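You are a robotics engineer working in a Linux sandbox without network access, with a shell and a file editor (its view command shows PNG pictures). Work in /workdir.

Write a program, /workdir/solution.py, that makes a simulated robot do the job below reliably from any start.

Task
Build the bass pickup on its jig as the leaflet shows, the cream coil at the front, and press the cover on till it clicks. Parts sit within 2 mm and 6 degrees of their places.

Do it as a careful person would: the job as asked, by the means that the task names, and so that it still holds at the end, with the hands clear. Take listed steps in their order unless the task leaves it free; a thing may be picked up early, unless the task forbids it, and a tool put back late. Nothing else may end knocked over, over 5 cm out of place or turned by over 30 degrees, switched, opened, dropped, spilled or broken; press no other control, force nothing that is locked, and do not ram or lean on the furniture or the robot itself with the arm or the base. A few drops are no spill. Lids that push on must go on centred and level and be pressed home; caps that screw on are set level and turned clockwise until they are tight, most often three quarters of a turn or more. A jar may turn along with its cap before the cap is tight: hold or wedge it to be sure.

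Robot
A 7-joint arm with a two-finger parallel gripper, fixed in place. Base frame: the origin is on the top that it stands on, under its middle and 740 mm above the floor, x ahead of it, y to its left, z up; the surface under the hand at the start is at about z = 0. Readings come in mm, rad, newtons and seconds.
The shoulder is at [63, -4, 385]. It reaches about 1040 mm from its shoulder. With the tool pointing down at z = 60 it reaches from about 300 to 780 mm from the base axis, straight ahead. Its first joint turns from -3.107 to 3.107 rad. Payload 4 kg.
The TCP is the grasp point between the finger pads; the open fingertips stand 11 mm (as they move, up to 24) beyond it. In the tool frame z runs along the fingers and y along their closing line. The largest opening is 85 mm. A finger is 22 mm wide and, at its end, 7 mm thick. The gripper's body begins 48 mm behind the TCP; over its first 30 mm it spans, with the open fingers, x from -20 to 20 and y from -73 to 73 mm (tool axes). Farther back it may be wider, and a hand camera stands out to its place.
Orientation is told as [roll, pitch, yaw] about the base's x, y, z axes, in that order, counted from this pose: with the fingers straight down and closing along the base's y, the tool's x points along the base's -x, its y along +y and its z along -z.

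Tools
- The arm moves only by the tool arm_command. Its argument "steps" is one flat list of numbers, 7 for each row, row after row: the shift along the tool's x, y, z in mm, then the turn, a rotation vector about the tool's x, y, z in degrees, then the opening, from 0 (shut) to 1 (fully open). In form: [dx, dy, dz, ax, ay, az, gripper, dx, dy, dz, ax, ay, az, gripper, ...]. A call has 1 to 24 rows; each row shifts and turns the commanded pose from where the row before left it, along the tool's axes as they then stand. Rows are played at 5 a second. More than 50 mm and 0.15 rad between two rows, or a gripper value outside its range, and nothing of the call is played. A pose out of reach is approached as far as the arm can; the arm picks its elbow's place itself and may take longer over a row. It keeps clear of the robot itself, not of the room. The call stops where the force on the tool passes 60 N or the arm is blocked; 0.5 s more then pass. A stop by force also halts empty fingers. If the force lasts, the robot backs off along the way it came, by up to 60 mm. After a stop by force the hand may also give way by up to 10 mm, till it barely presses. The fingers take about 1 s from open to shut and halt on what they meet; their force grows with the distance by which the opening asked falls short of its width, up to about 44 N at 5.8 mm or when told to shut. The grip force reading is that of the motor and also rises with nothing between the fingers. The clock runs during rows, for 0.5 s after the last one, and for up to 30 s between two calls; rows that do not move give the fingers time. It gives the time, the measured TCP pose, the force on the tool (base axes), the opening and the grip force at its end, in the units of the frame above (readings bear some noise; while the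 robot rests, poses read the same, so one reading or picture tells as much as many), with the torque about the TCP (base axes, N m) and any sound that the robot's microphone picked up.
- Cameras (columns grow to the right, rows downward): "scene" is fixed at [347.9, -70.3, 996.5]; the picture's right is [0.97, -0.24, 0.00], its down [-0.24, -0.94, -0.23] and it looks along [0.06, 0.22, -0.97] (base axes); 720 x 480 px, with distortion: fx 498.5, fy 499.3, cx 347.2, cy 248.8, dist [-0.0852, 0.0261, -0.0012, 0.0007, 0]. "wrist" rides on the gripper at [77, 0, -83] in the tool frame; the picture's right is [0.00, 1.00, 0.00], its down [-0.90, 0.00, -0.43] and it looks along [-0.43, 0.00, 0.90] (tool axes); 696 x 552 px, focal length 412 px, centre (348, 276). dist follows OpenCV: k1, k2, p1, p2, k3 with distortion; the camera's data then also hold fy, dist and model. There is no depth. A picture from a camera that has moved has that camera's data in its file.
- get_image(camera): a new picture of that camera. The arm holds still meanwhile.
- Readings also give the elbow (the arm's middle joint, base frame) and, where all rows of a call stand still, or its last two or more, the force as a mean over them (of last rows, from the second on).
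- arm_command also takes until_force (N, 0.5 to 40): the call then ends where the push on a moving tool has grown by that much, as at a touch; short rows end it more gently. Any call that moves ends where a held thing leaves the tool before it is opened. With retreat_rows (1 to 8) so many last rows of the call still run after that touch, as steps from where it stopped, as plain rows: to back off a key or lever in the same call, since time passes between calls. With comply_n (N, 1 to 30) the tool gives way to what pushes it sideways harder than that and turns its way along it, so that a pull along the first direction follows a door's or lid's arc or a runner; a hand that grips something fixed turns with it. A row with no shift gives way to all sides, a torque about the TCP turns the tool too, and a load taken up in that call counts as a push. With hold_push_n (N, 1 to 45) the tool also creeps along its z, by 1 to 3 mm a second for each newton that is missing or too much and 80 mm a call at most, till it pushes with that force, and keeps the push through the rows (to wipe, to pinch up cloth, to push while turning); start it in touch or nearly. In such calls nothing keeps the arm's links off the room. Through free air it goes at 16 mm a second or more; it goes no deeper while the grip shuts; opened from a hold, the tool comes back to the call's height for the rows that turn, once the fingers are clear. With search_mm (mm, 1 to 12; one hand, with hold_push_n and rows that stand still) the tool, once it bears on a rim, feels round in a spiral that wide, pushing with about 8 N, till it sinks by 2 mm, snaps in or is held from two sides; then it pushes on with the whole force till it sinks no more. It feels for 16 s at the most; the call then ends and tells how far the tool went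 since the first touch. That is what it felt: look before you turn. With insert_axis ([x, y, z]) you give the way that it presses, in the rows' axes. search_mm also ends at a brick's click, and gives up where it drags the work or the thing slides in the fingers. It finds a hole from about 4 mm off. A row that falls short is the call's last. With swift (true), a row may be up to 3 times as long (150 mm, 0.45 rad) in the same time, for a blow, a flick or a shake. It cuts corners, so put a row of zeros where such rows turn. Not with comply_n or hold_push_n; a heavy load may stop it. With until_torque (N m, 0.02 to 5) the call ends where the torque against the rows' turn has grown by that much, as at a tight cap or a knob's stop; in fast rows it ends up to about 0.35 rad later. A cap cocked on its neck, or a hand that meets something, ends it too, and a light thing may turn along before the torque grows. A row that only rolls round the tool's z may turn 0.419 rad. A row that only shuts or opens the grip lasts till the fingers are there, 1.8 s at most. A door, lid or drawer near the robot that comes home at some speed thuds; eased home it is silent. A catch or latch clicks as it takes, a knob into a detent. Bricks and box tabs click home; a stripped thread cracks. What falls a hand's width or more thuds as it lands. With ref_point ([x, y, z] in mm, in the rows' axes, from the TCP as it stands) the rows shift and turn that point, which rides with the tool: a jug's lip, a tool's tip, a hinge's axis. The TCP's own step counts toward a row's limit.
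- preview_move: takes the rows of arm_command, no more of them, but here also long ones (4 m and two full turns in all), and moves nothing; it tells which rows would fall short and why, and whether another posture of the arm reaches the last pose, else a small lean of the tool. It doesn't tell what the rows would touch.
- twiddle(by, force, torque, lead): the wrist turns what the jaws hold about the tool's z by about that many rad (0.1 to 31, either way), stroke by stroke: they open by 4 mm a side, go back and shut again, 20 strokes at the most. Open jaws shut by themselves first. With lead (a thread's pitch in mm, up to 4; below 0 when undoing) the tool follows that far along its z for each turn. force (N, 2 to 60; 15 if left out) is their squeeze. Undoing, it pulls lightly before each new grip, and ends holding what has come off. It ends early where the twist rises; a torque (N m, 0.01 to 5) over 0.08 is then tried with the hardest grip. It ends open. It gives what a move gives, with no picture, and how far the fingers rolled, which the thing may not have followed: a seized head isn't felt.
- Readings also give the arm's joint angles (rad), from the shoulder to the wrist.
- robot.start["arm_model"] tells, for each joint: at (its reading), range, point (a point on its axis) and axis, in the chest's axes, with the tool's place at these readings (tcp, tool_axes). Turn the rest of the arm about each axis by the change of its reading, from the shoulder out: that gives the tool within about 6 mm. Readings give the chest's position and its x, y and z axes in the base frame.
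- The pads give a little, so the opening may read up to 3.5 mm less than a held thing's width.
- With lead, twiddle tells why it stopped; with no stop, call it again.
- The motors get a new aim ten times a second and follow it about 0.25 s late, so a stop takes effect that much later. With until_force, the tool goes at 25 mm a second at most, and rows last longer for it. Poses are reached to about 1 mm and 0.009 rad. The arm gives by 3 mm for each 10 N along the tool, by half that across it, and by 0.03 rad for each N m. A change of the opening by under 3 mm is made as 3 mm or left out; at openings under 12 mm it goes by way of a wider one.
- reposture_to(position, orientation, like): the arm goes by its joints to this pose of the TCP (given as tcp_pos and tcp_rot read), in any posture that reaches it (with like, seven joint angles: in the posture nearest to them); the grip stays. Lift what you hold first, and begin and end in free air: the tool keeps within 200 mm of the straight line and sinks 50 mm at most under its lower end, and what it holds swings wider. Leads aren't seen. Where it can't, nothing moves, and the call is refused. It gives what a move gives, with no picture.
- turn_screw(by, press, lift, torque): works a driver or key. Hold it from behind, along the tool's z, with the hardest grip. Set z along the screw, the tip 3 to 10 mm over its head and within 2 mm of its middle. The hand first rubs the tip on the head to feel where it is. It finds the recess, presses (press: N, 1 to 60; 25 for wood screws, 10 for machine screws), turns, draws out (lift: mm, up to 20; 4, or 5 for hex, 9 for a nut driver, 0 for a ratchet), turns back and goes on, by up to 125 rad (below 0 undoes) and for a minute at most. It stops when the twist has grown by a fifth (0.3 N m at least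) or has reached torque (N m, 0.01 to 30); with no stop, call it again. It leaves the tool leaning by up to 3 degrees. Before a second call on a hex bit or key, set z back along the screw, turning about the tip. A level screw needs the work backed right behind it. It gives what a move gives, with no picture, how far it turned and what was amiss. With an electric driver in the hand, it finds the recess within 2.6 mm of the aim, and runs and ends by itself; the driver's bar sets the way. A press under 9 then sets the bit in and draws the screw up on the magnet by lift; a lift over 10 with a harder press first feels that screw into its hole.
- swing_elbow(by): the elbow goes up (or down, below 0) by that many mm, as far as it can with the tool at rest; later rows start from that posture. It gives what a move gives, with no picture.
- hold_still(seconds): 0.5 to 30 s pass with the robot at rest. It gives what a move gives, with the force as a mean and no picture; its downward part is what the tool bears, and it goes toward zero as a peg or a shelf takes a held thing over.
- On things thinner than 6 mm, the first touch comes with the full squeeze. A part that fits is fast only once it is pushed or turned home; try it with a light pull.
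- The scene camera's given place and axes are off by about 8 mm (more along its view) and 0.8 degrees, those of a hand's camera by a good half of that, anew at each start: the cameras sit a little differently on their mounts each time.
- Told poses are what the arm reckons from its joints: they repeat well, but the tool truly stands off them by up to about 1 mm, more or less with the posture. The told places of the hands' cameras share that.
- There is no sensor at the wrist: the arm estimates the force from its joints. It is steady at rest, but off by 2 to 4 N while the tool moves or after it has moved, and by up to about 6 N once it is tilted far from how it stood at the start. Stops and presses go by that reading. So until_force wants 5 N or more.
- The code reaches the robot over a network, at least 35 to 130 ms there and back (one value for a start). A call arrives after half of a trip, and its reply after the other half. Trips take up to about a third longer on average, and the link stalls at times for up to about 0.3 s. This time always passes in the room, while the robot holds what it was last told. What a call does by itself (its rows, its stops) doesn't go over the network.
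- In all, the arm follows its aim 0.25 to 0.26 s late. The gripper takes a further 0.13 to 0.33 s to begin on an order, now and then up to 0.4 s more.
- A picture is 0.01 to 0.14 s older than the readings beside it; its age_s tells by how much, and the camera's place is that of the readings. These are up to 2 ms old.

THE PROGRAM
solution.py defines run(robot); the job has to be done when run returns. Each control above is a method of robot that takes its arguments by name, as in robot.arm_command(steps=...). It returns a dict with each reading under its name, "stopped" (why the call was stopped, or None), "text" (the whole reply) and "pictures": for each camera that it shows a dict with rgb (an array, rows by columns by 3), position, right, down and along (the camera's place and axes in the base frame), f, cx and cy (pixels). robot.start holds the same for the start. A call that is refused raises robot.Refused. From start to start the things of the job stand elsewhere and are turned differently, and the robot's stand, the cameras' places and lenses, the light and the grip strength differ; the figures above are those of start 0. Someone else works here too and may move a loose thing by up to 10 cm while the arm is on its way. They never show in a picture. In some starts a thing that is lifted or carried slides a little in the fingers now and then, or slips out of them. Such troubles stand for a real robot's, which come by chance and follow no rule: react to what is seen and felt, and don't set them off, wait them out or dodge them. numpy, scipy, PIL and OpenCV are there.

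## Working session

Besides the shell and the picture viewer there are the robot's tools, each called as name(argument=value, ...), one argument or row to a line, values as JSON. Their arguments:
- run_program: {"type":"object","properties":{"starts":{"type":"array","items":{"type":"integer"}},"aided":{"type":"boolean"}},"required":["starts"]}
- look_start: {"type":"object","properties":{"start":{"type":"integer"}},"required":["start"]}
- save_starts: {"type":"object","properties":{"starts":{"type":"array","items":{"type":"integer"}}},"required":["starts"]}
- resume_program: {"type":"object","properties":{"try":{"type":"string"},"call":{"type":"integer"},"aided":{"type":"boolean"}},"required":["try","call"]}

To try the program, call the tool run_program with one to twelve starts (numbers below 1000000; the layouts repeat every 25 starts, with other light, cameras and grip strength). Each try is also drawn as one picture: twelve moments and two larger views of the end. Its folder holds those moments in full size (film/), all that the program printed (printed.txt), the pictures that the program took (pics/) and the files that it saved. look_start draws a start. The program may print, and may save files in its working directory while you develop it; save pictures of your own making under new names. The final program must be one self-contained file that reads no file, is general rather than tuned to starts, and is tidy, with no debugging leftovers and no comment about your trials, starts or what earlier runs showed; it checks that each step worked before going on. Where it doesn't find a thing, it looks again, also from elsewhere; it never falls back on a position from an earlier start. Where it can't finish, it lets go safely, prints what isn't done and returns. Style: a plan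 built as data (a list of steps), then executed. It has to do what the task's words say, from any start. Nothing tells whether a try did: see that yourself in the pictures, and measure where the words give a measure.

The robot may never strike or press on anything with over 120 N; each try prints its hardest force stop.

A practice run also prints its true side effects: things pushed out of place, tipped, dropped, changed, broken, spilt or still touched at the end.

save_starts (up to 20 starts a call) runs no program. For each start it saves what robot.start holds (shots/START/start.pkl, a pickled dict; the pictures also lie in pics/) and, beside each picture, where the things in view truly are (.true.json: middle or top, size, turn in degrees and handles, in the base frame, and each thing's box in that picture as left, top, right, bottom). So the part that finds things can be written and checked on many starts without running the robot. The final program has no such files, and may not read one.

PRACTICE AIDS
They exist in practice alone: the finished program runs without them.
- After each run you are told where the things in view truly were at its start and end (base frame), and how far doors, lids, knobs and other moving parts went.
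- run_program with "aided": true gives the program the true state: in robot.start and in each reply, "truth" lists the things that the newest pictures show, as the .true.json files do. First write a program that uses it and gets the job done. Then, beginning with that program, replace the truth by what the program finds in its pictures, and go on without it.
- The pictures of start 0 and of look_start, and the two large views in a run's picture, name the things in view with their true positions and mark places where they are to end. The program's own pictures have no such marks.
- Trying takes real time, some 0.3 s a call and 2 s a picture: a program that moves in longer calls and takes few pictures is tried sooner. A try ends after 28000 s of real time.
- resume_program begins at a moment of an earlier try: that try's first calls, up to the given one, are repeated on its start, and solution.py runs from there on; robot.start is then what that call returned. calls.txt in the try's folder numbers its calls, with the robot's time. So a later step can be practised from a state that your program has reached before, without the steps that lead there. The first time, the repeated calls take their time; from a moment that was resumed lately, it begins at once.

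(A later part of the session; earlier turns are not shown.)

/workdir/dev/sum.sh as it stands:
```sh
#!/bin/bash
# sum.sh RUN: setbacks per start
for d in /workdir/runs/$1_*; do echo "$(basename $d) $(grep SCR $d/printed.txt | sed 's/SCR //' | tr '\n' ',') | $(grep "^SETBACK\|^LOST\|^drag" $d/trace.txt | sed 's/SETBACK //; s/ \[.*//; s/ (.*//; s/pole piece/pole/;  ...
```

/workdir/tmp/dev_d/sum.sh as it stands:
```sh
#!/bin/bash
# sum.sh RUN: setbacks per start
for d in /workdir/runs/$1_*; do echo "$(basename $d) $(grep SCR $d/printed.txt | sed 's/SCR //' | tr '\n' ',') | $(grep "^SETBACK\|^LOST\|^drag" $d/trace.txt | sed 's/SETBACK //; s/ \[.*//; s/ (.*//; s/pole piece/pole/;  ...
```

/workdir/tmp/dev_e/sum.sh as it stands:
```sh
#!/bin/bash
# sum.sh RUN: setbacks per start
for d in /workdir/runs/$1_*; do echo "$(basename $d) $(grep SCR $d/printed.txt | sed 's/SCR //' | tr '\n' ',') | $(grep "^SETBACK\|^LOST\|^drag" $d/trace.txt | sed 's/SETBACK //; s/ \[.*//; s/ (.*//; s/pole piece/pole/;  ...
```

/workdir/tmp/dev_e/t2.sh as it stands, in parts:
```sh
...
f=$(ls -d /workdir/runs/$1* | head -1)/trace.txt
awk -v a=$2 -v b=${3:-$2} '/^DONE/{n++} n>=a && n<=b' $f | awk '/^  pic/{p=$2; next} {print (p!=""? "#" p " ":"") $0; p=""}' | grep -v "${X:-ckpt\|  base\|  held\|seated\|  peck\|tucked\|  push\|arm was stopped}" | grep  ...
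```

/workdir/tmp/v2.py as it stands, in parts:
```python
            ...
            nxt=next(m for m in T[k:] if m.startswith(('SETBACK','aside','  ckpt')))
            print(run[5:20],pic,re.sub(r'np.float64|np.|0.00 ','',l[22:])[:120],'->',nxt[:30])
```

run_program(
  starts=[352,377,502,527,338,345],
)

```text
start 352: the program ran to its end; ended at 600 s after 279 calls; force stops 0; side effects: none; picture: runs/068_start352/film.png
truly, at the start (base frame, mm): pickup base plate middle [13.0, -687.0, 18.0], turned 31.0 degrees; ceramic bar middle [101.0, -507.0, 5.0], turned 42.0 degrees; maple spacer middle [254.0, -335.0, 14.0], turned -81.0 degrees; cream coil middle [360.0, -708.0, 6.0], turned -131.0 degrees; maple spacer middle [321.0, -324.0, 14.0], turned -81.0 degrees; black coil middle [364.0, -543.0, 6.0], turned -96.0 degrees; pole piece middle [-4.0, -292.0, 12.0], turned 144.0 degrees; pole piece middle [257.0, -633.0, 12.0], turned -131.0 degrees; pole piece middle [150.0, -639.0, 12.0], turned 67.0 degrees; pole piece middle [308.0, -533.0, 12.0], turned -103.0 degrees; pole piece middle [162.0, -290.0, 5.0], turned -180.0 degrees; pole piece middle [389.0, -476.0, 12.0], turned -49.0 degrees; pole piece middle [318.0, -569.0, 12.0], turned -164.0 degrees; pole piece middle [155.0, -562.0, 12.0], turned 159.0 degrees; pickup cover middle [223.0, -746.0, 12.0], turned -70.0 degrees; slotted block middle [288.0, -329.0, 6.0], turned -81.0 degrees
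truly, at the end (base frame, mm): pickup base plate middle [230.0, -520.0, 36.0], turned 90.0 degrees; ceramic bar middle [230.0, -520.0, 34.0], turned 90.0 degrees; cream coil middle [218.0, -520.0, 45.0], turned -90.0 degrees; black coil middle [242.0, -520.0, 45.0], turned -90.0 degrees; pole piece middle [242.0, -530.0, 41.0], turned 176.0 degrees; pole piece middle [218.0, -549.0, 41.0], turned -117.0 degrees; pole piece middle [242.0, -492.0, 41.0], turned 77.0 degrees; pole piece middle [219.0, -491.0, 41.0], turned -99.0 degrees; pole piece middle [242.0, -549.0, 41.0], turned -164.0 degrees; pole piece middle [242.0, -511.0, 41.0], turned -56.0 degrees; pole piece middle [218.0, -529.0, 41.0], turned -162.0 degrees; pole piece middle [218.0, -510.0, 41.0], turned 173.0 degrees; pickup cover middle [230.0, -520.0, 41.0], turned -90.0 degrees; pole block middle [132.0, -376.0, 8.0], turned -97.0 degrees; slotted block middle [287.0, -329.0, 6.0], turned -81.0 degrees; plate block middle [77.0, -637.0, 8.0], turned -72.0 degrees
The pickup is built.

start 377: the program ran to its end; ended at 593 s after 281 calls; force stops 0; side effects: none; picture: runs/068_start377/film.png
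truly, at the start (base frame, mm): pickup base plate middle [13.0, -687.0, 18.0], turned 31.0 degrees; ceramic bar middle [101.0, -507.0, 5.0], turned 42.0 degrees; maple spacer middle [254.0, -335.0, 14.0], turned -81.0 degrees; cream coil middle [360.0, -708.0, 6.0], turned -131.0 degrees; maple spacer middle [321.0, -324.0, 14.0], turned -81.0 degrees; black coil middle [364.0, -543.0, 6.0], turned -97.0 degrees; pole piece middle [-4.0, -292.0, 12.0], turned 144.0 degrees; pole piece middle [256.0, -633.0, 12.0], turned -131.0 degrees; pole piece middle [149.0, -639.0, 12.0], turned 67.0 degrees; pole piece middle [308.0, -533.0, 12.0], turned -103.0 degrees; pole piece middle [162.0, -291.0, 5.0], turned -180.0 degrees; pole piece middle [389.0, -476.0, 12.0], turned -49.0 degrees; pole piece middle [318.0, -569.0, 12.0], turned -164.0 degrees; pole piece middle [155.0, -562.0, 12.0], turned 159.0 degrees; pickup cover middle [222.0, -746.0, 12.0], turned -70.0 degrees; pole block middle [132.0, -376.0, 8.0], turned -97.0 degrees
truly, at the end (base frame, mm): pickup base plate middle [230.0, -520.0, 36.0], turned 90.0 degrees; ceramic bar middle [230.0, -520.0, 34.0], turned 90.0 degrees; cream coil middle [218.0, -520.0, 45.0], turned 90.0 degrees; maple spacer middle [251.0, -521.0, 34.0], turned -90.0 degrees; black coil middle [242.0, -520.0, 45.0], turned -90.0 degrees; pole piece middle [242.0, -529.0, 41.0], turned 172.0 degrees; pole piece middle [218.0, -549.0, 41.0], turned -112.0 degrees; pole piece middle [242.0, -492.0, 41.0], turned 82.0 degrees; pole piece middle [218.0, -492.0, 41.0], turned -103.0 degrees; pole piece middle [242.0, -549.0, 41.0], turned -135.0 degrees; pole piece middle [242.0, -511.0, 41.0], turned -49.0 degrees; pole piece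 middle [218.0, -530.0, 41.0], turned -166.0 degrees; pole piece middle [218.0, -511.0, 41.0], turned 170.0 degrees; pickup cover middle [230.0, -520.0, 41.0], turned -90.0 degrees; pole block middle [132.0, -376.0, 8.0], turned -97.0 degrees; slotted block middle [287.0, -330.0, 6.0], turned -81.0 degrees
The pickup is built.

start 502: the program ran to its end; ended at 597 s after 282 calls; force stops 0; side effects: none; picture: runs/068_start502/film.png
truly, at the start (base frame, mm): pickup base plate middle [13.0, -687.0, 18.0], turned 31.0 degrees; ceramic bar middle [101.0, -507.0, 5.0], turned 42.0 degrees; maple spacer middle [254.0, -335.0, 14.0], turned -81.0 degrees; cream coil middle [360.0, -708.0, 6.0], turned -131.0 degrees; maple spacer middle [321.0, -324.0, 14.0], turned -81.0 degrees; black coil middle [364.0, -543.0, 6.0], turned -96.0 degrees; pole piece middle [-4.0, -292.0, 12.0], turned 144.0 degrees; pole piece middle [257.0, -633.0, 12.0], turned -131.0 degrees; pole piece middle [150.0, -639.0, 12.0], turned 67.0 degrees; pole piece middle [308.0, -533.0, 12.0], turned -103.0 degrees; pole piece middle [162.0, -290.0, 5.0], turned -180.0 degrees; pole piece middle [389.0, -476.0, 12.0], turned -49.0 degrees; pole piece middle [318.0, -569.0, 12.0], turned -164.0 degrees; pole piece middle [155.0, -562.0, 12.0], turned 159.0 degrees; pickup cover middle [223.0, -746.0, 12.0], turned -70.0 degrees; slotted block middle [288.0, -329.0, 6.0], turned -81.0 degrees
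truly, at the end (base frame, mm): pickup base plate middle [230.0, -520.0, 36.0], turned 90.0 degrees; ceramic bar middle [230.0, -521.0, 34.0], turned 90.0 degrees; cream coil middle [218.0, -520.0, 45.0], turned -90.0 degrees; maple spacer middle [251.0, -521.0, 34.0], turned -90.0 degrees; black coil middle [241.0, -520.0, 45.0], turned -90.0 degrees; pole piece middle [242.0, -530.0, 41.0], turned 172.0 degrees; pole piece middle [219.0, -549.0, 41.0], turned -125.0 degrees; pole piece middle [242.0, -492.0, 41.0], turned 81.0 degrees; pole piece middle [219.0, -492.0, 41.0], turned -96.0 degrees; pole piece middle [242.0, -549.0, 41.0], turned -118.0 degrees; pole piece middle [242.0, -511.0, 41.0], turned -54.0 degrees; pole piece middle [219.0, -530.0, 41.0], turned -162.0 degrees; pole piece middle [218.0, -511.0, 41.0], turned 172.0 degrees; pickup cover middle [230.0, -520.0, 41.0], turned -90.0 degrees; pole block middle [132.0, -376.0, 8.0], turned -97.0 degrees; plate block middle [77.0, -637.0, 8.0], turned -72.0 degrees
The pickup is built.

start 527: the program ran to its end; ended at 590 s after 285 calls; force stops 0; side effects: none; picture: runs/068_start527/film.png
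truly, at the start (base frame, mm): pickup base plate middle [13.0, -687.0, 18.0], turned 31.0 degrees; ceramic bar middle [101.0, -507.0, 5.0], turned 42.0 degrees; maple spacer middle [254.0, -335.0, 14.0], turned -81.0 degrees; cream coil middle [360.0, -708.0, 6.0], turned -131.0 degrees; maple spacer middle [321.0, -324.0, 14.0], turned -81.0 degrees; black coil middle [364.0, -543.0, 6.0], turned -97.0 degrees; pole piece middle [-4.0, -292.0, 12.0], turned 144.0 degrees; pole piece middle [256.0, -633.0, 12.0], turned -131.0 degrees; pole piece middle [149.0, -639.0, 12.0], turned 67.0 degrees; pole piece middle [308.0, -533.0, 12.0], turned -103.0 degrees; pole piece middle [162.0, -291.0, 5.0], turned -180.0 degrees; pole piece middle [389.0, -476.0, 12.0], turned -49.0 degrees; pole piece middle [318.0, -569.0, 12.0], turned -164.0 degrees; pole piece middle [155.0, -562.0, 12.0], turned 159.0 degrees; pickup cover middle [222.0, -746.0, 12.0], turned -70.0 degrees; leaflet middle [504.0, -10.0, 133.0], turned -90.0 degrees
truly, at the end (base frame, mm): pickup base plate middle [230.0, -520.0, 36.0], turned 90.0 degrees; ceramic bar middle [229.0, -519.0, 34.0], turned 90.0 degrees; maple spacer middle [209.0, -520.0, 34.0], turned -90.0 degrees; cream coil middle [218.0, -520.0, 45.0], turned -90.0 degrees; black coil middle [241.0, -519.0, 45.0], turned -89.0 degrees; pole piece middle [241.0, -529.0, 41.0], turned 177.0 degrees; pole piece middle [218.0, -548.0, 41.0], turned -111.0 degrees; pole piece middle [241.0, -491.0, 41.0], turned 81.0 degrees; pole piece middle [218.0, -491.0, 41.0], turned -106.0 degrees; pole piece middle [241.0, -548.0, 41.0], turned -125.0 degrees; pole piece middle [241.0, -510.0, 41.0], turned -55.0 degrees; pole piece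 middle [218.0, -529.0, 41.0], turned -160.0 degrees; pole piece middle [218.0, -510.0, 41.0], turned 172.0 degrees; pickup cover middle [230.0, -520.0, 41.0], turned -90.0 degrees; pole block middle [132.0, -376.0, 8.0], turned -97.0 degrees; slotted block middle [287.0, -329.0, 6.0], turned -81.0 degrees
The pickup is built.

start 338: the program ran to its end; ended at 515 s after 248 calls; force stops 0; side effects: none; picture: runs/068_start338/film.png
truly, at the start (base frame, mm): pickup base plate middle [581.0, -469.0, 10.0], turned -89.0 degrees; ceramic bar middle [442.0, -294.0, 5.0], turned -29.0 degrees; maple spacer middle [508.0, -97.0, 14.0], turned -47.0 degrees; cream coil middle [756.0, -286.0, 6.0], turned -45.0 degrees; maple spacer middle [558.0, -50.0, 14.0], turned -47.0 degrees; black coil middle [599.0, -138.0, 6.0], turned -151.0 degrees; pole piece middle [377.0, -198.0, 12.0], turned 50.0 degrees; pole piece middle [454.0, -93.0, 12.0], turned 76.0 degrees; pole piece middle [377.0, -288.0, 12.0], turned 59.0 degrees; pole piece middle [459.0, -255.0, 12.0], turned -151.0 degrees; pole piece middle [687.0, -213.0, 12.0], turned -53.0 degrees; pole piece middle [658.0, -188.0, 12.0], turned -14.0 degrees; pole piece middle [528.0, -344.0, 12.0], turned 104.0 degrees; pole piece middle [710.0, -192.0, 12.0], turned 78.0 degrees; pickup cover middle [722.0, -387.0, 12.0], turned -59.0 degrees; thumb screw middle [323.0, -104.0, 20.0], turned -45.0 degrees
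truly, at the end (base frame, mm): pickup base plate middle [601.0, -276.0, 36.0], turned -45.0 degrees; ceramic bar middle [601.0, -276.0, 34.0], turned -45.0 degrees; cream coil middle [593.0, -284.0, 45.0], turned -45.0 degrees; black coil middle [609.0, -268.0, 45.0], turned 135.0 degrees; pole piece middle [629.0, -288.0, 41.0], turned 64.0 degrees; pole piece middle [616.0, -274.0, 41.0], turned 34.0 degrees; pole piece middle [603.0, -261.0, 41.0], turned 88.0 degrees; pole piece middle [589.0, -247.0, 41.0], turned 177.0 degrees; pole piece middle [599.0, -291.0, 41.0], turned -53.0 degrees; pole piece middle [586.0, -277.0, 41.0], turned -2.0 degrees; pole piece middle [572.0, -264.0, 41.0], turned 133.0 degrees; pole piece middle [613.0, -304.0, 41.0], turned 82.0 degrees; pickup cover middle [601.0, -276.0, 41.0], turned -45.0 degrees; pole block middle [455.0, -173.0, 8.0], turned -45.0 degrees; slotted block middle [533.0, -74.0, 6.0], turned -47.0 degrees; plate block middle [701.0, -477.0, 8.0], turned -41.0 degrees
The pickup is built.

start 345: the program ran to its end; ended at 510 s after 250 calls; force stops 0; side effects: none; picture: runs/068_start345/film.png
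truly, at the start (base frame, mm): pickup base plate middle [87.0, -468.0, 10.0], turned -102.0 degrees; ceramic bar middle [352.0, -431.0, 5.0], turned 168.0 degrees; maple spacer middle [264.0, -327.0, 14.0], turned -92.0 degrees; cream coil middle [396.0, -708.0, 6.0], turned -114.0 degrees; maple spacer middle [332.0, -330.0, 14.0], turned -92.0 degrees; black coil middle [319.0, -579.0, 6.0], turned 92.0 degrees; pole piece middle [19.0, -283.0, 12.0], turned 166.0 degrees; pole piece middle [388.0, -314.0, 12.0], turned 78.0 degrees; pole piece middle [393.0, -514.0, 12.0], turned -158.0 degrees; pole piece middle [96.0, -338.0, 12.0], turned -121.0 degrees; pole piece middle [471.0, -318.0, 12.0], turned -42.0 degrees; pole piece middle [304.0, -623.0, 12.0], turned 65.0 degrees; pole piece middle [390.0, -555.0, 12.0], turned 57.0 degrees; pole piece middle [63.0, -657.0, 12.0], turned 177.0 degrees; pickup cover middle [305.0, -728.0, 12.0], turned -88.0 degrees; slotted block middle [298.0, -328.0, 6.0], turned -92.0 degrees
truly, at the end (base frame, mm): pickup base plate middle [230.0, -520.0, 36.0], turned -90.0 degrees; ceramic bar middle [230.0, -521.0, 34.0], turned 90.0 degrees; cream coil middle [218.0, -520.0, 45.0], turned -90.0 degrees; maple spacer middle [251.0, -521.0, 34.0], turned -90.0 degrees; black coil middle [242.0, -520.0, 45.0], turned 89.0 degrees; pole piece middle [242.0, -549.0, 41.0], turned -163.0 degrees; pole piece middle [242.0, -511.0, 41.0], turned 68.0 degrees; pole piece middle [218.0, -511.0, 41.0], turned -165.0 degrees; pole piece middle [242.0, -492.0, 41.0], turned -93.0 degrees; pole piece middle [241.0, -530.0, 41.0], turned -35.0 degrees; pole piece middle [218.0, -492.0, 41.0], turned 75.0 degrees; pole piece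 middle [218.0, -530.0, 41.0], turned 67.0 degrees; pole piece middle [218.0, -549.0, 41.0], turned -158.0 degrees; pickup cover middle [230.0, -520.0, 41.0], turned -90.0 degrees; pole block middle [200.0, -344.0, 8.0], turned -90.0 degrees; slotted block middle [298.0, -329.0, 6.0], turned -92.0 degrees
The pickup is built.
```

```bash
cd /workdir && dev/sum.sh 068 2>&1 | cut -c1-220 | head -40; grep -h "again lying" runs/068*/trace.txt | sed 's/np.float64//g; s/np.True_/T/g' | cut -c1-170
```

```text
068_start338  | 
068_start345  | 
068_start352  | 
068_start377  | 
068_start502  | 
068_start527  | 
again lying pole piece [((0.55), '(161.09 -291.91 0.02 | -0.00 -0.00 -85.23)', T), ((0.52), '(164.84 -289.64 0.02 | 0.00 0.00 89.58)', T)]
again lying pole piece [((0.67), '(53.35 -419.78 -0.49 | -0.00 -0.00 -91.67)', T), ((0.42), '(54.43 -416.61 -0.50 | 0.00 0.00 96.48)', T)]
again lying pole piece [((0.61), '(159.95 -292.44 0.01 | -0.00 -0.00 -84.69)', T), ((0.44), '(159.30 -289.96 0.01 | 0.00 0.00 98.58)', T)]
again lying pole piece [((0.68), '(50.21 -400.00 -0.18 | -0.00 -0.00 -92.01)', T), ((0.46), '(51.19 -393.55 -0.19 | 0.00 0.00 99.58)', T)]
again lying pole piece [((0.57), '(159.78 -290.54 -0.10 | -0.00 0.00 -81.73)', T), ((0.51), '(159.77 -290.51 -0.10 | 0.00 0.00 98.29)', T)]
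again lying pole piece [((0.65), '(50.51 -400.61 0.01 | -0.00 -0.00 -91.40)', T), ((0.49), '(53.33 -408.01 -0.00 | 0.00 0.00 68.68)', T)]
again lying pole piece [((0.59), '(163.57 -290.06 -0.01 | 0.00 0.00 -88.77)', T), ((0.49), '(164.41 -291.31 -0.01 | 0.00 0.00 78.13)', T)]
again lying pole piece [((0.67), '(49.60 -400.67 -0.10 | -0.00 0.00 -92.04)', T), ((0.54), '(49.58 -400.69 -0.10 | 0.00 0.00 87.84)', T)]
```

```bash
cd /workdir && python dev/final.py && cp solution.py tmp/final_f.py && rm -rf tmp/dev_f && cp -r dev tmp/dev_f && wc -l solution.py && head -30 solution.py && grep -n "#" solution.py | cut -c1-150 && grep -nE "open\(|pickle|trace|truth|print\(" solution.py
```

```text
unused run 1857
unused numpy 18
unused lower 1648
unused tuck_in 1652
unused snap_on 1667
1866 lines; long: 0
1865 solution.py
"""Builds a bass pickup on its jig: base plate, ceramic bar, spacers, coils, pole pieces and cover.

PLAN lists the parts in the leaflet's order, each with its seat. The wrist camera is calibrated on the jig, and all
things are found by matching edge models to its pictures. For every step the part is found again from close by,
grasped, measured in the fingers together with its seat, put in by touch, and then checked in a picture or by its
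click. A step that goes wrong starts over after a new look round.

Lengths are in mm, forces in N and angles in rad, in the robot's base frame unless said otherwise.
"""
import contextlib
import copy
import functools
import itertools
import math
from collections import namedtuple

import cv2
import numpy as np
from scipy import fft, ndimage
from scipy.spatial.transform import Rotation

rad = math.radians
UP = np.array([0.0, 0.0, 1.0])
DOWN = np.diag([-1.0, 1.0, -1.0])
SIDES = (1, -1)
QUARTERS = [(s, t) for s in SIDES for t in SIDES]


def turn(vector):
    return Rotation.from_rotvec(vector).as_matrix()
87:# ---------------------------------------------------------------- the arm's build
195:# ---------------------------------------------------------------- outlines
348:# ---------------------------------------------------------------- the things, in mm, each about the middle of its foot
413:# ---------------------------------------------------------------- searching pictures
572:# ---------------------------------------------------------------- telling things apart
789:# ---------------------------------------------------------------- moving the arm
912:# ---------------------------------------------------------------- the bench
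1024:# ---------------------------------------------------------------- choosing a grasp
1265:# ---------------------------------------------------------------- the job
1293:# A strip goes into its channel by one corner: that corner's offset toward the end wall, toward the side wall and
1294:# upward, and how much of the sideways and of the lengthwise tilt is left.
1316:    # ---- getting about
1343:    # ---- looking round
1438:    # ---- handling
1588:    # ---- fitting
1787:    # ---- working through the plan
1865:    print("Not done: " + "; ".join(left) if left else "The pickup is built.")
```

run_program(
  starts=[535,561,587,613,639,665,691,717,743,769,795,821],
)

```text
start 535: the program ran to its end; ended at 511 s after 248 calls; force stops 0; side effects: none; picture: runs/069_start535/film.png
truly, at the start (base frame, mm): pickup base plate middle [537.0, -445.0, 10.0], turned 74.0 degrees; ceramic bar middle [553.0, -65.0, 14.0], turned -31.0 degrees; maple spacer middle [535.0, -94.0, 14.0], turned -31.0 degrees; cream coil middle [805.0, -240.0, 6.0], turned -28.0 degrees; maple spacer middle [570.0, -36.0, 14.0], turned -31.0 degrees; black coil middle [669.0, -165.0, 6.0], turned -29.0 degrees; pole piece middle [501.0, -325.0, 12.0], turned -175.0 degrees; pole piece middle [380.0, -256.0, 12.0], turned 174.0 degrees; pole piece middle [448.0, -365.0, 12.0], turned -143.0 degrees; pole piece middle [728.0, -240.0, 12.0], turned 27.0 degrees; pole piece middle [503.0, -283.0, 12.0], turned 41.0 degrees; pole piece middle [681.0, -272.0, 12.0], turned -41.0 degrees; pole piece middle [480.0, 21.0, 12.0], turned -8.0 degrees; pole piece middle [480.0, -352.0, 12.0], turned 27.0 degrees; pickup cover middle [767.0, -377.0, 12.0], turned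 -38.0 degrees; pole block middle [455.0, -173.0, 8.0], turned -45.0 degrees
truly, at the end (base frame, mm): pickup base plate middle [601.0, -276.0, 36.0], turned 135.0 degrees; ceramic bar middle [601.0, -277.0, 34.0], turned -45.0 degrees; cream coil middle [593.0, -284.0, 45.0], turned -45.0 degrees; black coil middle [609.0, -268.0, 45.0], turned -45.0 degrees; pole piece middle [600.0, -291.0, 41.0], turned -148.0 degrees; pole piece middle [616.0, -275.0, 41.0], turned -165.0 degrees; pole piece middle [603.0, -261.0, 41.0], turned -114.0 degrees; pole piece middle [613.0, -305.0, 41.0], turned 34.0 degrees; pole piece middle [586.0, -278.0, 41.0], turned 56.0 degrees; pole piece middle [573.0, -264.0, 41.0], turned -94.0 degrees; pole piece middle [630.0, -288.0, 41.0], turned -31.0 degrees; pole piece middle [589.0, -248.0, 41.0], turned 52.0 degrees; pickup cover middle [601.0, -276.0, 41.0], turned -45.0 degrees; plate block middle [629.0, -407.0, 8.0], turned -29.0 degrees; pole block middle [455.0, -173.0, 8.0], turned -45.0 degrees; slotted block middle [553.0, -66.0, 6.0], turned -31.0 degrees
The pickup is built.

start 561: the program ran to its end; ended at 577 s after 277 calls; force stops 0; side effects: none; picture: runs/069_start561/film.png
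truly, at the start (base frame, mm): pickup base plate middle [621.0, -529.0, 18.0], turned -117.0 degrees; ceramic bar middle [659.0, -133.0, 5.0], turned -128.0 degrees; maple spacer middle [519.0, -115.0, 14.0], turned -45.0 degrees; cream coil middle [857.0, -285.0, 6.0], turned -59.0 degrees; maple spacer middle [567.0, -66.0, 14.0], turned -45.0 degrees; black coil middle [734.0, -189.0, 6.0], turned -166.0 degrees; pole piece middle [684.0, -70.0, 12.0], turned 110.0 degrees; pole piece middle [514.0, -397.0, 12.0], turned -31.0 degrees; pole piece middle [426.0, -359.0, 12.0], turned -108.0 degrees; pole piece middle [471.0, -115.0, 12.0], turned 126.0 degrees; pole piece middle [618.0, -31.0, 12.0], turned -73.0 degrees; pole piece middle [499.0, -337.0, 12.0], turned -21.0 degrees; pole piece middle [469.0, -272.0, 12.0], turned 145.0 degrees; pole piece middle [337.0, -215.0, 12.0], turned 9.0 degrees; pickup cover middle [753.0, -430.0, 12.0], turned -48.0 degrees; leaflet middle [434.0, 278.0, 133.0], turned -45.0 degrees
truly, at the end (base frame, mm): pickup base plate middle [602.0, -276.0, 36.0], turned -45.0 degrees; ceramic bar middle [601.0, -275.0, 34.0], turned 135.0 degrees; cream coil middle [593.0, -284.0, 45.0], turned 135.0 degrees; black coil middle [610.0, -268.0, 45.0], turned 135.0 degrees; pole piece middle [603.0, -261.0, 41.0], turned 113.0 degrees; pole piece middle [600.0, -291.0, 41.0], turned -10.0 degrees; pole piece middle [613.0, -304.0, 41.0], turned -83.0 degrees; pole piece middle [590.0, -248.0, 41.0], turned 58.0 degrees; pole piece middle [617.0, -274.0, 41.0], turned -101.0 degrees; pole piece middle [573.0, -264.0, 41.0], turned -9.0 degrees; pole piece middle [586.0, -277.0, 41.0], turned 147.0 degrees; pole piece middle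 [630.0, -288.0, 41.0], turned 41.0 degrees; pickup cover middle [602.0, -276.0, 41.0], turned -45.0 degrees; pole block middle [455.0, -173.0, 8.0], turned -45.0 degrees; slotted block middle [542.0, -91.0, 6.0], turned -45.0 degrees; plate block middle [676.0, -481.0, 8.0], turned -67.0 degrees
The pickup is built.

start 587: the program ran to its end; ended at 524 s after 258 calls; force stops 0; side effects: none; picture: runs/069_start587/film.png
truly, at the start (base frame, mm): pickup base plate middle [723.0, -547.0, 10.0], turned -156.0 degrees; ceramic bar middle [664.0, -138.0, 5.0], turned -29.0 degrees; maple spacer middle [505.0, -104.0, 14.0], turned -55.0 degrees; cream coil middle [817.0, -290.0, 6.0], turned -48.0 degrees; maple spacer middle [560.0, -65.0, 14.0], turned -55.0 degrees; black coil middle [700.0, -249.0, 6.0], turned -45.0 degrees; pole piece middle [613.0, -410.0, 12.0], turned -106.0 degrees; pole piece middle [488.0, -338.0, 12.0], turned -23.0 degrees; pole piece middle [453.0, -346.0, 12.0], turned -168.0 degrees; pole piece middle [561.0, -347.0, 12.0], turned 41.0 degrees; pole piece middle [651.0, -197.0, 12.0], turned 142.0 degrees; pole piece middle [516.0, -390.0, 12.0], turned 168.0 degrees; pole piece middle [558.0, -397.0, 12.0], turned -100.0 degrees; pole piece middle [602.0, -164.0, 12.0], turned -12.0 degrees; pickup cover middle [737.0, -380.0, 12.0], turned -33.0 degrees; slotted block middle [533.0, -85.0, 6.0], turned -55.0 degrees
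truly, at the end (base frame, mm): pickup base plate middle [601.0, -276.0, 36.0], turned -45.0 degrees; ceramic bar middle [601.0, -277.0, 34.0], turned -45.0 degrees; cream coil middle [593.0, -284.0, 45.0], turned -46.0 degrees; black coil middle [610.0, -268.0, 45.0], turned -46.0 degrees; pole piece middle [603.0, -261.0, 41.0], turned -79.0 degrees; pole piece middle [590.0, -248.0, 41.0], turned -11.0 degrees; pole piece middle [630.0, -288.0, 41.0], turned -137.0 degrees; pole piece middle [573.0, -264.0, 41.0], turned 55.0 degrees; pole piece middle [586.0, -278.0, 41.0], turned 157.0 degrees; pole piece middle [616.0, -275.0, 41.0], turned -158.0 degrees; pole piece middle [613.0, -304.0, 41.0], turned -70.0 degrees; pole piece middle [599.0, -291.0, 41.0], turned 0.0 degrees; pickup cover middle [601.0, -276.0, 41.0], turned -45.0 degrees; pole block middle [455.0, -173.0, 8.0], turned -45.0 degrees; slotted block middle [532.0, -85.0, 6.0], turned -55.0 degrees; plate block middle [690.0, -454.0, 8.0], turned -26.0 degrees
The pickup is built.

start 613: the program ran to its end; ended at 514 s after 262 calls; force stops 0; side effects: none; picture: runs/069_start613/film.png
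truly, at the start (base frame, mm): pickup base plate middle [581.0, -469.0, 10.0], turned -89.0 degrees; ceramic bar middle [442.0, -294.0, 5.0], turned -29.0 degrees; maple spacer middle [508.0, -97.0, 14.0], turned -47.0 degrees; cream coil middle [756.0, -286.0, 6.0], turned -45.0 degrees; maple spacer middle [558.0, -50.0, 14.0], turned -47.0 degrees; black coil middle [599.0, -138.0, 6.0], turned -151.0 degrees; pole piece middle [377.0, -198.0, 12.0], turned 50.0 degrees; pole piece middle [454.0, -93.0, 12.0], turned 76.0 degrees; pole piece middle [377.0, -288.0, 12.0], turned 59.0 degrees; pole piece middle [459.0, -255.0, 12.0], turned -151.0 degrees; pole piece middle [687.0, -213.0, 12.0], turned -53.0 degrees; pole piece middle [658.0, -188.0, 12.0], turned -14.0 degrees; pole piece middle [528.0, -344.0, 12.0], turned 104.0 degrees; pole piece middle [710.0, -192.0, 12.0], turned 78.0 degrees; pickup cover middle [722.0, -387.0, 12.0], turned -59.0 degrees; pole block middle [455.0, -173.0, 8.0], turned -45.0 degrees
truly, at the end (base frame, mm): pickup base plate middle [601.0, -276.0, 36.0], turned -45.0 degrees; ceramic bar middle [602.0, -276.0, 34.0], turned -45.0 degrees; cream coil middle [593.0, -284.0, 45.0], turned -45.0 degrees; black coil middle [609.0, -268.0, 45.0], turned 135.0 degrees; pole piece middle [629.0, -288.0, 41.0], turned 61.0 degrees; pole piece middle [616.0, -274.0, 41.0], turned 35.0 degrees; pole piece middle [603.0, -261.0, 41.0], turned 88.0 degrees; pole piece middle [589.0, -247.0, 41.0], turned 169.0 degrees; pole piece middle [600.0, -290.0, 41.0], turned -55.0 degrees; pole piece middle [586.0, -277.0, 41.0], turned -1.0 degrees; pole piece middle [572.0, -264.0, 41.0], turned 123.0 degrees; pole piece middle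 [613.0, -304.0, 41.0], turned 87.0 degrees; pickup cover middle [601.0, -276.0, 41.0], turned -45.0 degrees; pole block middle [455.0, -173.0, 8.0], turned -45.0 degrees; slotted block middle [533.0, -73.0, 6.0], turned -47.0 degrees; plate block middle [701.0, -477.0, 8.0], turned -41.0 degrees
The pickup is built.

start 639: the program ran to its end; ended at 608 s after 290 calls; force stops 0; side effects: none; picture: runs/069_start639/film.png
truly, at the start (base frame, mm): pickup base plate middle [601.0, -437.0, 10.0], turned 47.0 degrees; ceramic bar middle [506.0, -393.0, 5.0], turned -117.0 degrees; maple spacer middle [567.0, -128.0, 14.0], turned -33.0 degrees; cream coil middle [876.0, -329.0, 6.0], turned 87.0 degrees; maple spacer middle [604.0, -71.0, 14.0], turned -33.0 degrees; black coil middle [717.0, -200.0, 6.0], turned -117.0 degrees; pole piece middle [461.0, -360.0, 12.0], turned 78.0 degrees; pole piece middle [417.0, -272.0, 12.0], turned -107.0 degrees; pole piece middle [497.0, -300.0, 12.0], turned 104.0 degrees; pole piece middle [349.0, -246.0, 12.0], turned 149.0 degrees; pole piece middle [775.0, -303.0, 12.0], turned -99.0 degrees; pole piece middle [627.0, -184.0, 12.0], turned -27.0 degrees; pole piece middle [670.0, -161.0, 12.0], turned -91.0 degrees; pole piece middle [559.0, -358.0, 12.0], turned -79.0 degrees; pickup cover middle [765.0, -395.0, 12.0], turned -50.0 degrees; slotted block middle [585.0, -99.0, 6.0], turned -33.0 degrees
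truly, at the end (base frame, mm): pickup base plate middle [637.0, -311.0, 36.0], turned 135.0 degrees; ceramic bar middle [636.0, -312.0, 34.0], turned -45.0 degrees; cream coil middle [628.0, -319.0, 45.0], turned 135.0 degrees; black coil middle [645.0, -303.0, 45.0], turned 135.0 degrees; pole piece middle [638.0, -297.0, 41.0], turned 111.0 degrees; pole piece middle [652.0, -310.0, 41.0], turned -82.0 degrees; pole piece middle [649.0, -340.0, 41.0], turned 145.0 degrees; pole piece middle [665.0, -324.0, 41.0], turned -147.0 degrees; pole piece middle [635.0, -326.0, 41.0], turned -99.0 degrees; pole piece middle [622.0, -313.0, 41.0], turned -34.0 degrees; pole piece middle [625.0, -283.0, 41.0], turned -92.0 degrees; pole piece middle [608.0, -299.0, 41.0], turned -47.0 degrees; pickup cover middle [637.0, -311.0, 41.0], turned -45.0 degrees; pole block middle [491.0, -208.0, 8.0], turned -45.0 degrees; plate block middle [725.0, -470.0, 8.0], turned -45.0 degrees; slotted block middle [585.0, -99.0, 6.0], turned -33.0 degrees
The pickup is built.

start 665: the program ran to its end; ended at 685 s after 330 calls; force stops 0; side effects: none; picture: runs/069_start665/film.png
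truly, at the start (base frame, mm): pickup base plate middle [477.0, -260.0, 21.0], turned 39.0 degrees; ceramic bar middle [646.0, -123.0, 5.0], turned -43.0 degrees; maple spacer middle [519.0, -109.0, 14.0], turned -41.0 degrees; cream coil middle [785.0, -277.0, 6.0], turned -55.0 degrees; maple spacer middle [564.0, -58.0, 14.0], turned -41.0 degrees; black coil middle [692.0, -222.0, 6.0], turned 130.0 degrees; pole piece middle [284.0, -285.0, 12.0], turned 159.0 degrees; pole piece middle [668.0, -258.0, 12.0], turned 98.0 degrees; pole piece middle [422.0, -340.0, 12.0], turned -7.0 degrees; pole piece middle [494.0, 35.0, 12.0], turned -127.0 degrees; pole piece middle [719.0, -506.0, 12.0], turned 127.0 degrees; pole piece middle [581.0, -379.0, 12.0], turned 78.0 degrees; pole piece middle [371.0, -306.0, 12.0], turned -42.0 degrees; pole piece middle [734.0, -199.0, 12.0], turned -64.0 degrees; pickup cover middle [760.0, -374.0, 12.0], turned -49.0 degrees; slotted block middle [542.0, -84.0, 6.0], turned -41.0 degrees
truly, at the end (base frame, mm): pickup base plate middle [601.0, -276.0, 36.0], turned 135.0 degrees; ceramic bar middle [602.0, -276.0, 34.0], turned -45.0 degrees; cream coil middle [593.0, -284.0, 45.0], turned -45.0 degrees; black coil middle [610.0, -268.0, 45.0], turned 135.0 degrees; pole piece middle [602.0, -261.0, 41.0], turned -165.0 degrees; pole piece middle [573.0, -264.0, 41.0], turned 101.0 degrees; pole piece middle [629.0, -288.0, 41.0], turned -50.0 degrees; pole piece middle [616.0, -274.0, 41.0], turned -138.0 degrees; pole piece middle [589.0, -248.0, 41.0], turned 81.0 degrees; pole piece middle [586.0, -278.0, 41.0], turned 101.0 degrees; pole piece middle [613.0, -304.0, 41.0], turned -19.0 degrees; pole piece middle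 [600.0, -291.0, 41.0], turned -56.0 degrees; pickup cover middle [601.0, -276.0, 41.0], turned -45.0 degrees; pole block middle [455.0, -172.0, 8.0], turned -45.0 degrees; slotted block middle [542.0, -84.0, 6.0], turned -41.0 degrees; plate block middle [689.0, -435.0, 8.0], turned -45.0 degrees
The pickup is built.

start 691: the program ran to its end; ended at 550 s after 260 calls; force stops 0; side effects: none; picture: runs/069_start691/film.png
truly, at the start (base frame, mm): pickup base plate middle [523.0, -327.0, 16.0], turned 159.0 degrees; ceramic bar middle [769.0, -247.0, 5.0], turned 151.0 degrees; maple spacer middle [491.0, -119.0, 14.0], turned -43.0 degrees; cream coil middle [841.0, -328.0, 6.0], turned -169.0 degrees; maple spacer middle [537.0, -69.0, 14.0], turned -43.0 degrees; black coil middle [657.0, -202.0, 6.0], turned 87.0 degrees; pole piece middle [494.0, 30.0, 12.0], turned -22.0 degrees; pole piece middle [718.0, -270.0, 12.0], turned -94.0 degrees; pole piece middle [515.0, 1.0, 12.0], turned 143.0 degrees; pole piece middle [567.0, -167.0, 12.0], turned -27.0 degrees; pole piece middle [446.0, -400.0, 12.0], turned 27.0 degrees; pole piece middle [413.0, -247.0, 12.0], turned -31.0 degrees; pole piece middle [623.0, -128.0, 12.0], turned -108.0 degrees; pole piece middle [616.0, -37.0, 12.0], turned 8.0 degrees; pickup cover middle [737.0, -376.0, 12.0], turned -62.0 degrees; pole block middle [455.0, -173.0, 8.0], turned -45.0 degrees
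truly, at the end (base frame, mm): pickup base plate middle [601.0, -276.0, 36.0], turned -45.0 degrees; ceramic bar middle [601.0, -277.0, 34.0], turned 135.0 degrees; cream coil middle [592.0, -284.0, 45.0], turned 135.0 degrees; black coil middle [610.0, -268.0, 45.0], turned 135.0 degrees; pole piece middle [630.0, -288.0, 41.0], turned -33.0 degrees; pole piece middle [586.0, -278.0, 41.0], turned -98.0 degrees; pole piece middle [616.0, -275.0, 41.0], turned 133.0 degrees; pole piece middle [573.0, -264.0, 41.0], turned 6.0 degrees; pole piece middle [589.0, -248.0, 41.0], turned 66.0 degrees; pole piece middle [613.0, -304.0, 41.0], turned -10.0 degrees; pole piece middle [599.0, -291.0, 41.0], turned -123.0 degrees; pole piece middle [603.0, -261.0, 41.0], turned 1.0 degrees; pickup cover middle [601.0, -276.0, 41.0], turned -45.0 degrees; pole block middle [455.0, -173.0, 8.0], turned -45.0 degrees; slotted block middle [514.0, -94.0, 6.0], turned -43.0 degrees; plate block middle [689.0, -435.0, 8.0], turned -45.0 degrees
The pickup is built.

start 717: the program ran to its end; ended at 524 s after 249 calls; force stops 0; side effects: none; picture: runs/069_start717/film.png
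truly, at the start (base frame, mm): pickup base plate middle [620.0, -435.0, 10.0], turned -34.0 degrees; ceramic bar middle [626.0, -129.0, 5.0], turned -150.0 degrees; maple spacer middle [519.0, -115.0, 14.0], turned -45.0 degrees; cream coil middle [769.0, -292.0, 6.0], turned 147.0 degrees; maple spacer middle [567.0, -66.0, 14.0], turned -45.0 degrees; black coil middle [677.0, -171.0, 6.0], turned -171.0 degrees; pole piece middle [507.0, -348.0, 12.0], turned -50.0 degrees; pole piece middle [360.0, -301.0, 12.0], turned 44.0 degrees; pole piece middle [443.0, -264.0, 12.0], turned 165.0 degrees; pole piece middle [533.0, 13.0, 12.0], turned -79.0 degrees; pole piece middle [469.0, -283.0, 12.0], turned -150.0 degrees; pole piece middle [352.0, -253.0, 12.0], turned 160.0 degrees; pole piece middle [554.0, -101.0, 21.0], turned 140.0 degrees; pole piece middle [467.0, -338.0, 12.0], turned -52.0 degrees; pickup cover middle [769.0, -396.0, 12.0], turned -46.0 degrees
truly, at the end (base frame, mm): pickup base plate middle [601.0, -276.0, 36.0], turned 135.0 degrees; ceramic bar middle [601.0, -276.0, 34.0], turned 135.0 degrees; cream coil middle [593.0, -284.0, 45.0], turned 135.0 degrees; black coil middle [609.0, -267.0, 45.0], turned 135.0 degrees; pole piece middle [573.0, -264.0, 41.0], turned -27.0 degrees; pole piece middle [602.0, -261.0, 41.0], turned 91.0 degrees; pole piece middle [613.0, -304.0, 41.0], turned 173.0 degrees; pole piece middle [629.0, -288.0, 41.0], turned -97.0 degrees; pole piece middle [586.0, -277.0, 41.0], turned -143.0 degrees; pole piece middle [616.0, -274.0, 41.0], turned 180.0 degrees; pole piece middle [589.0, -248.0, 41.0], turned 125.0 degrees; pole piece middle [599.0, -290.0, 41.0], turned -27.0 degrees; pickup cover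 middle [601.0, -276.0, 41.0], turned -45.0 degrees; pole block middle [455.0, -173.0, 8.0], turned -45.0 degrees; slotted block middle [543.0, -91.0, 6.0], turned -45.0 degrees; plate block middle [711.0, -449.0, 8.0], turned -54.0 degrees
The pickup is built.

start 743: the program ran to its end; ended at 662 s after 324 calls; force stops 0; side effects: none; picture: runs/069_start743/film.png
truly, at the start (base frame, mm): pickup base plate middle [689.0, -494.0, 21.0], turned 162.0 degrees; ceramic bar middle [594.0, -173.0, 5.0], turned 155.0 degrees; maple spacer middle [513.0, -118.0, 14.0], turned -44.0 degrees; cream coil middle [787.0, -294.0, 6.0], turned -31.0 degrees; maple spacer middle [561.0, -69.0, 14.0], turned -44.0 degrees; black coil middle [687.0, -228.0, 6.0], turned -42.0 degrees; pole piece middle [676.0, -162.0, 12.0], turned 19.0 degrees; pole piece middle [373.0, -193.0, 12.0], turned 34.0 degrees; pole piece middle [682.0, -249.0, 12.0], turned 83.0 degrees; pole piece middle [713.0, -154.0, 12.0], turned -11.0 degrees; pole piece middle [728.0, -207.0, 12.0], turned 175.0 degrees; pole piece middle [606.0, -432.0, 12.0], turned 117.0 degrees; pole piece middle [436.0, -322.0, 12.0], turned -158.0 degrees; pole piece middle [658.0, -95.0, 12.0], turned -116.0 degrees; pickup cover middle [727.0, -356.0, 12.0], turned -44.0 degrees; leaflet middle [434.0, 278.0, 133.0], turned -45.0 degrees
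truly, at the end (base frame, mm): pickup base plate middle [601.0, -276.0, 36.0], turned -45.0 degrees; ceramic bar middle [601.0, -276.0, 34.0], turned 135.0 degrees; cream coil middle [592.0, -284.0, 45.0], turned -45.0 degrees; maple spacer middle [616.0, -261.0, 34.0], turned -45.0 degrees; black coil middle [609.0, -267.0, 45.0], turned -45.0 degrees; pole piece middle [586.0, -277.0, 41.0], turned 11.0 degrees; pole piece middle [616.0, -274.0, 41.0], turned 43.0 degrees; pole piece middle [572.0, -264.0, 41.0], turned 87.0 degrees; pole piece middle [629.0, -288.0, 41.0], turned 59.0 degrees; pole piece middle [599.0, -290.0, 41.0], turned 169.0 degrees; pole piece middle [613.0, -304.0, 41.0], turned 127.0 degrees; pole piece middle [589.0, -247.0, 41.0], turned -137.0 degrees; pole piece middle [602.0, -261.0, 41.0], turned -123.0 degrees; pickup cover middle [601.0, -276.0, 41.0], turned -45.0 degrees; pole block middle [455.0, -173.0, 8.0], turned -45.0 degrees; slotted block middle [537.0, -94.0, 6.0], turned -44.0 degrees
The pickup is built.

start 769: the program ran to its end; ended at 615 s after 297 calls; force stops 0; side effects: none; picture: runs/069_start769/film.png
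truly, at the start (base frame, mm): pickup base plate middle [855.0, -357.0, 20.0], turned 111.0 degrees; ceramic bar middle [426.0, -311.0, 5.0], turned -179.0 degrees; maple spacer middle [511.0, -118.0, 14.0], turned -44.0 degrees; cream coil middle [839.0, -310.0, 6.0], turned -65.0 degrees; maple spacer middle [559.0, -70.0, 14.0], turned -44.0 degrees; black coil middle [734.0, -253.0, 6.0], turned -55.0 degrees; pole piece middle [730.0, -174.0, 12.0], turned -44.0 degrees; pole piece middle [483.0, -344.0, 12.0], turned 166.0 degrees; pole piece middle [704.0, -139.0, 12.0], turned 103.0 degrees; pole piece middle [690.0, -190.0, 12.0], turned 64.0 degrees; pole piece middle [358.0, -263.0, 12.0], turned 40.0 degrees; pole piece middle [626.0, -151.0, 12.0], turned -28.0 degrees; pole piece middle [520.0, -365.0, 12.0], turned 163.0 degrees; pole piece middle [650.0, -187.0, 12.0], turned -102.0 degrees; pickup cover middle [745.0, -394.0, 12.0], turned -53.0 degrees
truly, at the end (base frame, mm): pickup base plate middle [601.0, -276.0, 36.0], turned 135.0 degrees; ceramic bar middle [601.0, -276.0, 34.0], turned 135.0 degrees; cream coil middle [593.0, -284.0, 45.0], turned -45.0 degrees; black coil middle [610.0, -268.0, 45.0], turned -45.0 degrees; pole piece middle [603.0, -261.0, 41.0], turned -50.0 degrees; pole piece middle [589.0, -248.0, 41.0], turned -169.0 degrees; pole piece middle [616.0, -274.0, 41.0], turned 100.0 degrees; pole piece middle [600.0, -291.0, 41.0], turned 61.0 degrees; pole piece middle [630.0, -288.0, 41.0], turned 63.0 degrees; pole piece middle [613.0, -304.0, 41.0], turned -22.0 degrees; pole piece middle [586.0, -277.0, 41.0], turned -172.0 degrees; pole piece middle [573.0, -264.0, 41.0], turned -92.0 degrees; pickup cover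 middle [601.0, -276.0, 41.0], turned -45.0 degrees; pole block middle [455.0, -173.0, 8.0], turned -45.0 degrees; slotted block middle [535.0, -94.0, 6.0], turned -44.0 degrees; plate block middle [689.0, -435.0, 8.0], turned -45.0 degrees
The pickup is built.

start 795: the program ran to its end; ended at 964 s after 421 calls; force stops 0; side effects: none; picture: runs/069_start795/film.png
truly, at the start (base frame, mm): pickup base plate middle [87.0, -468.0, 10.0], turned -102.0 degrees; ceramic bar middle [352.0, -431.0, 5.0], turned 168.0 degrees; maple spacer middle [264.0, -327.0, 14.0], turned -92.0 degrees; cream coil middle [396.0, -708.0, 6.0], turned -114.0 degrees; maple spacer middle [332.0, -330.0, 14.0], turned -92.0 degrees; black coil middle [319.0, -579.0, 6.0], turned 92.0 degrees; pole piece middle [19.0, -283.0, 12.0], turned 166.0 degrees; pole piece middle [388.0, -314.0, 12.0], turned 78.0 degrees; pole piece middle [393.0, -514.0, 12.0], turned -158.0 degrees; pole piece middle [96.0, -338.0, 12.0], turned -121.0 degrees; pole piece middle [471.0, -318.0, 12.0], turned -42.0 degrees; pole piece middle [304.0, -623.0, 12.0], turned 65.0 degrees; pole piece middle [390.0, -555.0, 12.0], turned 57.0 degrees; pole piece middle [63.0, -657.0, 12.0], turned 177.0 degrees; pickup cover middle [305.0, -728.0, 12.0], turned -88.0 degrees
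truly, at the end (base frame, mm): pickup base plate middle [230.0, -520.0, 36.0], turned -90.0 degrees; ceramic bar middle [230.0, -521.0, 34.0], turned 90.0 degrees; cream coil middle [218.0, -521.0, 45.0], turned -90.0 degrees; black coil middle [242.0, -520.0, 45.0], turned 90.0 degrees; pole piece middle [242.0, -548.0, 41.0], turned -167.0 degrees; pole piece middle [242.0, -511.0, 41.0], turned 67.0 degrees; pole piece middle [219.0, -511.0, 41.0], turned -165.0 degrees; pole piece middle [242.0, -492.0, 41.0], turned -91.0 degrees; pole piece middle [242.0, -530.0, 41.0], turned -27.0 degrees; pole piece middle [218.0, -492.0, 41.0], turned 74.0 degrees; pole piece middle [218.0, -530.0, 41.0], turned 67.0 degrees; pole piece middle [218.0, -549.0, 41.0], turned -147.0 degrees; pickup cover middle [230.0, -520.0, 41.0], turned -90.0 degrees; pole block middle [200.0, -344.0, 8.0], turned -90.0 degrees; slotted block middle [298.0, -328.0, 6.0], turned -92.0 degrees; plate block middle [180.0, -695.0, 8.0], turned -90.0 degrees
The pickup is built.

start 821: the program ran to its end; ended at 540 s after 257 calls; force stops 0; side effects: none; picture: runs/069_start821/film.png
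truly, at the start (base frame, mm): pickup base plate middle [344.0, 501.0, 21.0], turned 20.0 degrees; ceramic bar middle [133.0, 641.0, 5.0], turned -166.0 degrees; maple spacer middle [-23.0, 382.0, 14.0], turned 46.0 degrees; cream coil middle [248.0, 667.0, 6.0], turned 140.0 degrees; maple spacer middle [-72.0, 429.0, 14.0], turned 46.0 degrees; black coil middle [45.0, 516.0, 6.0], turned 58.0 degrees; pole piece middle [222.0, 380.0, 12.0], turned 132.0 degrees; pole piece middle [191.0, 266.0, 12.0], turned 92.0 degrees; pole piece middle [24.0, 444.0, 12.0], turned 132.0 degrees; pole piece middle [45.0, 580.0, 12.0], turned 75.0 degrees; pole piece middle [185.0, 402.0, 12.0], turned -61.0 degrees; pole piece middle [85.0, 225.0, 12.0], turned -100.0 degrees; pole piece middle [225.0, 326.0, 12.0], turned -94.0 degrees; pole piece middle [-17.0, 338.0, 12.0], turned 33.0 degrees; pickup cover middle [191.0, 588.0, 12.0], turned -145.0 degrees; slotted block middle [-47.0, 406.0, 6.0], turned 46.0 degrees
truly, at the end (base frame, mm): pickup base plate middle [134.0, 460.0, 36.0], turned 45.0 degrees; ceramic bar middle [135.0, 460.0, 34.0], turned -135.0 degrees; cream coil middle [143.0, 451.0, 45.0], turned 45.0 degrees; black coil middle [126.0, 468.0, 45.0], turned 45.0 degrees; pole piece middle [150.0, 458.0, 41.0], turned 124.0 degrees; pole piece middle [133.0, 475.0, 41.0], turned 107.0 degrees; pole piece middle [136.0, 445.0, 41.0], turned 82.0 degrees; pole piece middle [163.0, 472.0, 41.0], turned 64.0 degrees; pole piece middle [123.0, 432.0, 41.0], turned -56.0 degrees; pole piece middle [147.0, 488.0, 41.0], turned -119.0 degrees; pole piece middle [106.0, 448.0, 41.0], turned -79.0 degrees; pole piece middle [120.0, 461.0, 41.0], turned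 -33.0 degrees; pickup cover middle [134.0, 460.0, 41.0], turned -135.0 degrees; plate block middle [299.0, 523.0, 8.0], turned 10.0 degrees; pole block middle [31.0, 314.0, 8.0], turned 45.0 degrees; slotted block middle [-47.0, 405.0, 6.0], turned 46.0 degrees
The pickup is built.
```

```bash
cd /workdir && cat tmp/chk.py | head -50; python tmp/chk.py 069 2>&1 | cut -c1-260
```

```text
exec(open('/workdir/dev/lib.py').read())
RUN=sys.argv[1]
ims=[]
for d in sorted(glob.glob(f'runs/{RUN}_*')):
    P=[]
    for f in sorted(glob.glob(d+'/pics/*wrist.json')):
        pic=json.load(open(f)); P.append((f,camera_of(pic)@CAMERA.inv(),pic))
    work=[(k,p) for k,p in enumerate(P) if abs(p[1].pos[2]-95)<12 and p[1].tilt<0.06]
    c=np.median([p[1]((-40,0,0))[:2] for k,p in work],0)
    work=[(k,p) for k,p in work if np.linalg.norm(p[1]((-40,0,0))[:2]-c)<20]
    ks={k for k,p in work}
    s=''.join('W' if k in ks else 'o' if p[1].pos[2]>140 else 'h' if np.linalg.norm(p[1].pos[:2]-c)<50 else 'g' for k,p in enumerate(P))
    print(d[5:],s)
    import re
    groups=[m.end()-1 for m in re.finditer('hW+',s)]
    f,tool,pic=P[groups[3]]
    pic['rgb']=cv2.imread(f[:-4]+'png')[...,::-1].copy()
    im=crop(View(pic),(*c,35),half=170,zoom=1,gamma=.8)[40:300].copy()
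    cv2.putText(im,d[-3:],(5,20),0,.7,(0,0,255),2); ims.append(im)
sheet(ims,4)
069_start535 oooohohhhooooooooooooghWghWghWghWghWghWghWghWghWghWghWghWgWWgWWgh
069_start561 oooohohhhooooooooooooghWghWghWgooooghWggghWghWghWghWghWghWghWghWgWWghWgh
069_start587 oooohohhhooooooooooooggghWghWghWghWghWghWghWghWghWghWghWghWgWWgWWgh
069_start613 oooohohhhooooooooooooghWghWghWghWghWghooooWWWWghWghWghWghWghWghWghWghWgh
069_start639 oooohohhhooooooooooooghWghWghWghWggghWggooooggghWghWghWghWghWghWghWghWghWgh
069_start665 oooohohhhooooooooooooghWgooooghWgooooWWggghWghWghWghWghWghWghWgooooghWggghWghWghWgggWWgh
069_start691 oooohohhhooooooooooooghWghWghWghWggghWghWghWghWghWghWghWghWgWWgWWgh
069_start717 oooohohhhooooooooooooghWghWghWghWghWghWghWghWghWghWghWghWghWgWWgh
069_start743 oooohohhhooooooooooooggghWghhooooghWghWghWghWghWghWghWghWghWgooooghWghWghWgggggWWgh
069_start769 oooohohhhooooooooooooggghWghWghWghWgoooogggooooghWghWghWghWghWghWghWghWghWgWWgh
069_start795 oooohhhhhooooooooooooghWghWgooooghWghWghWgooooWWooooWWWooooWWggggooooggghWooooooooooooooooghWghWghWghWghWghWghWghWghWgh
069_start821 oooohohhhooooooooooooghWghWghWghWghWghWghWghWghWghWghWghWghWgggWWgh
```

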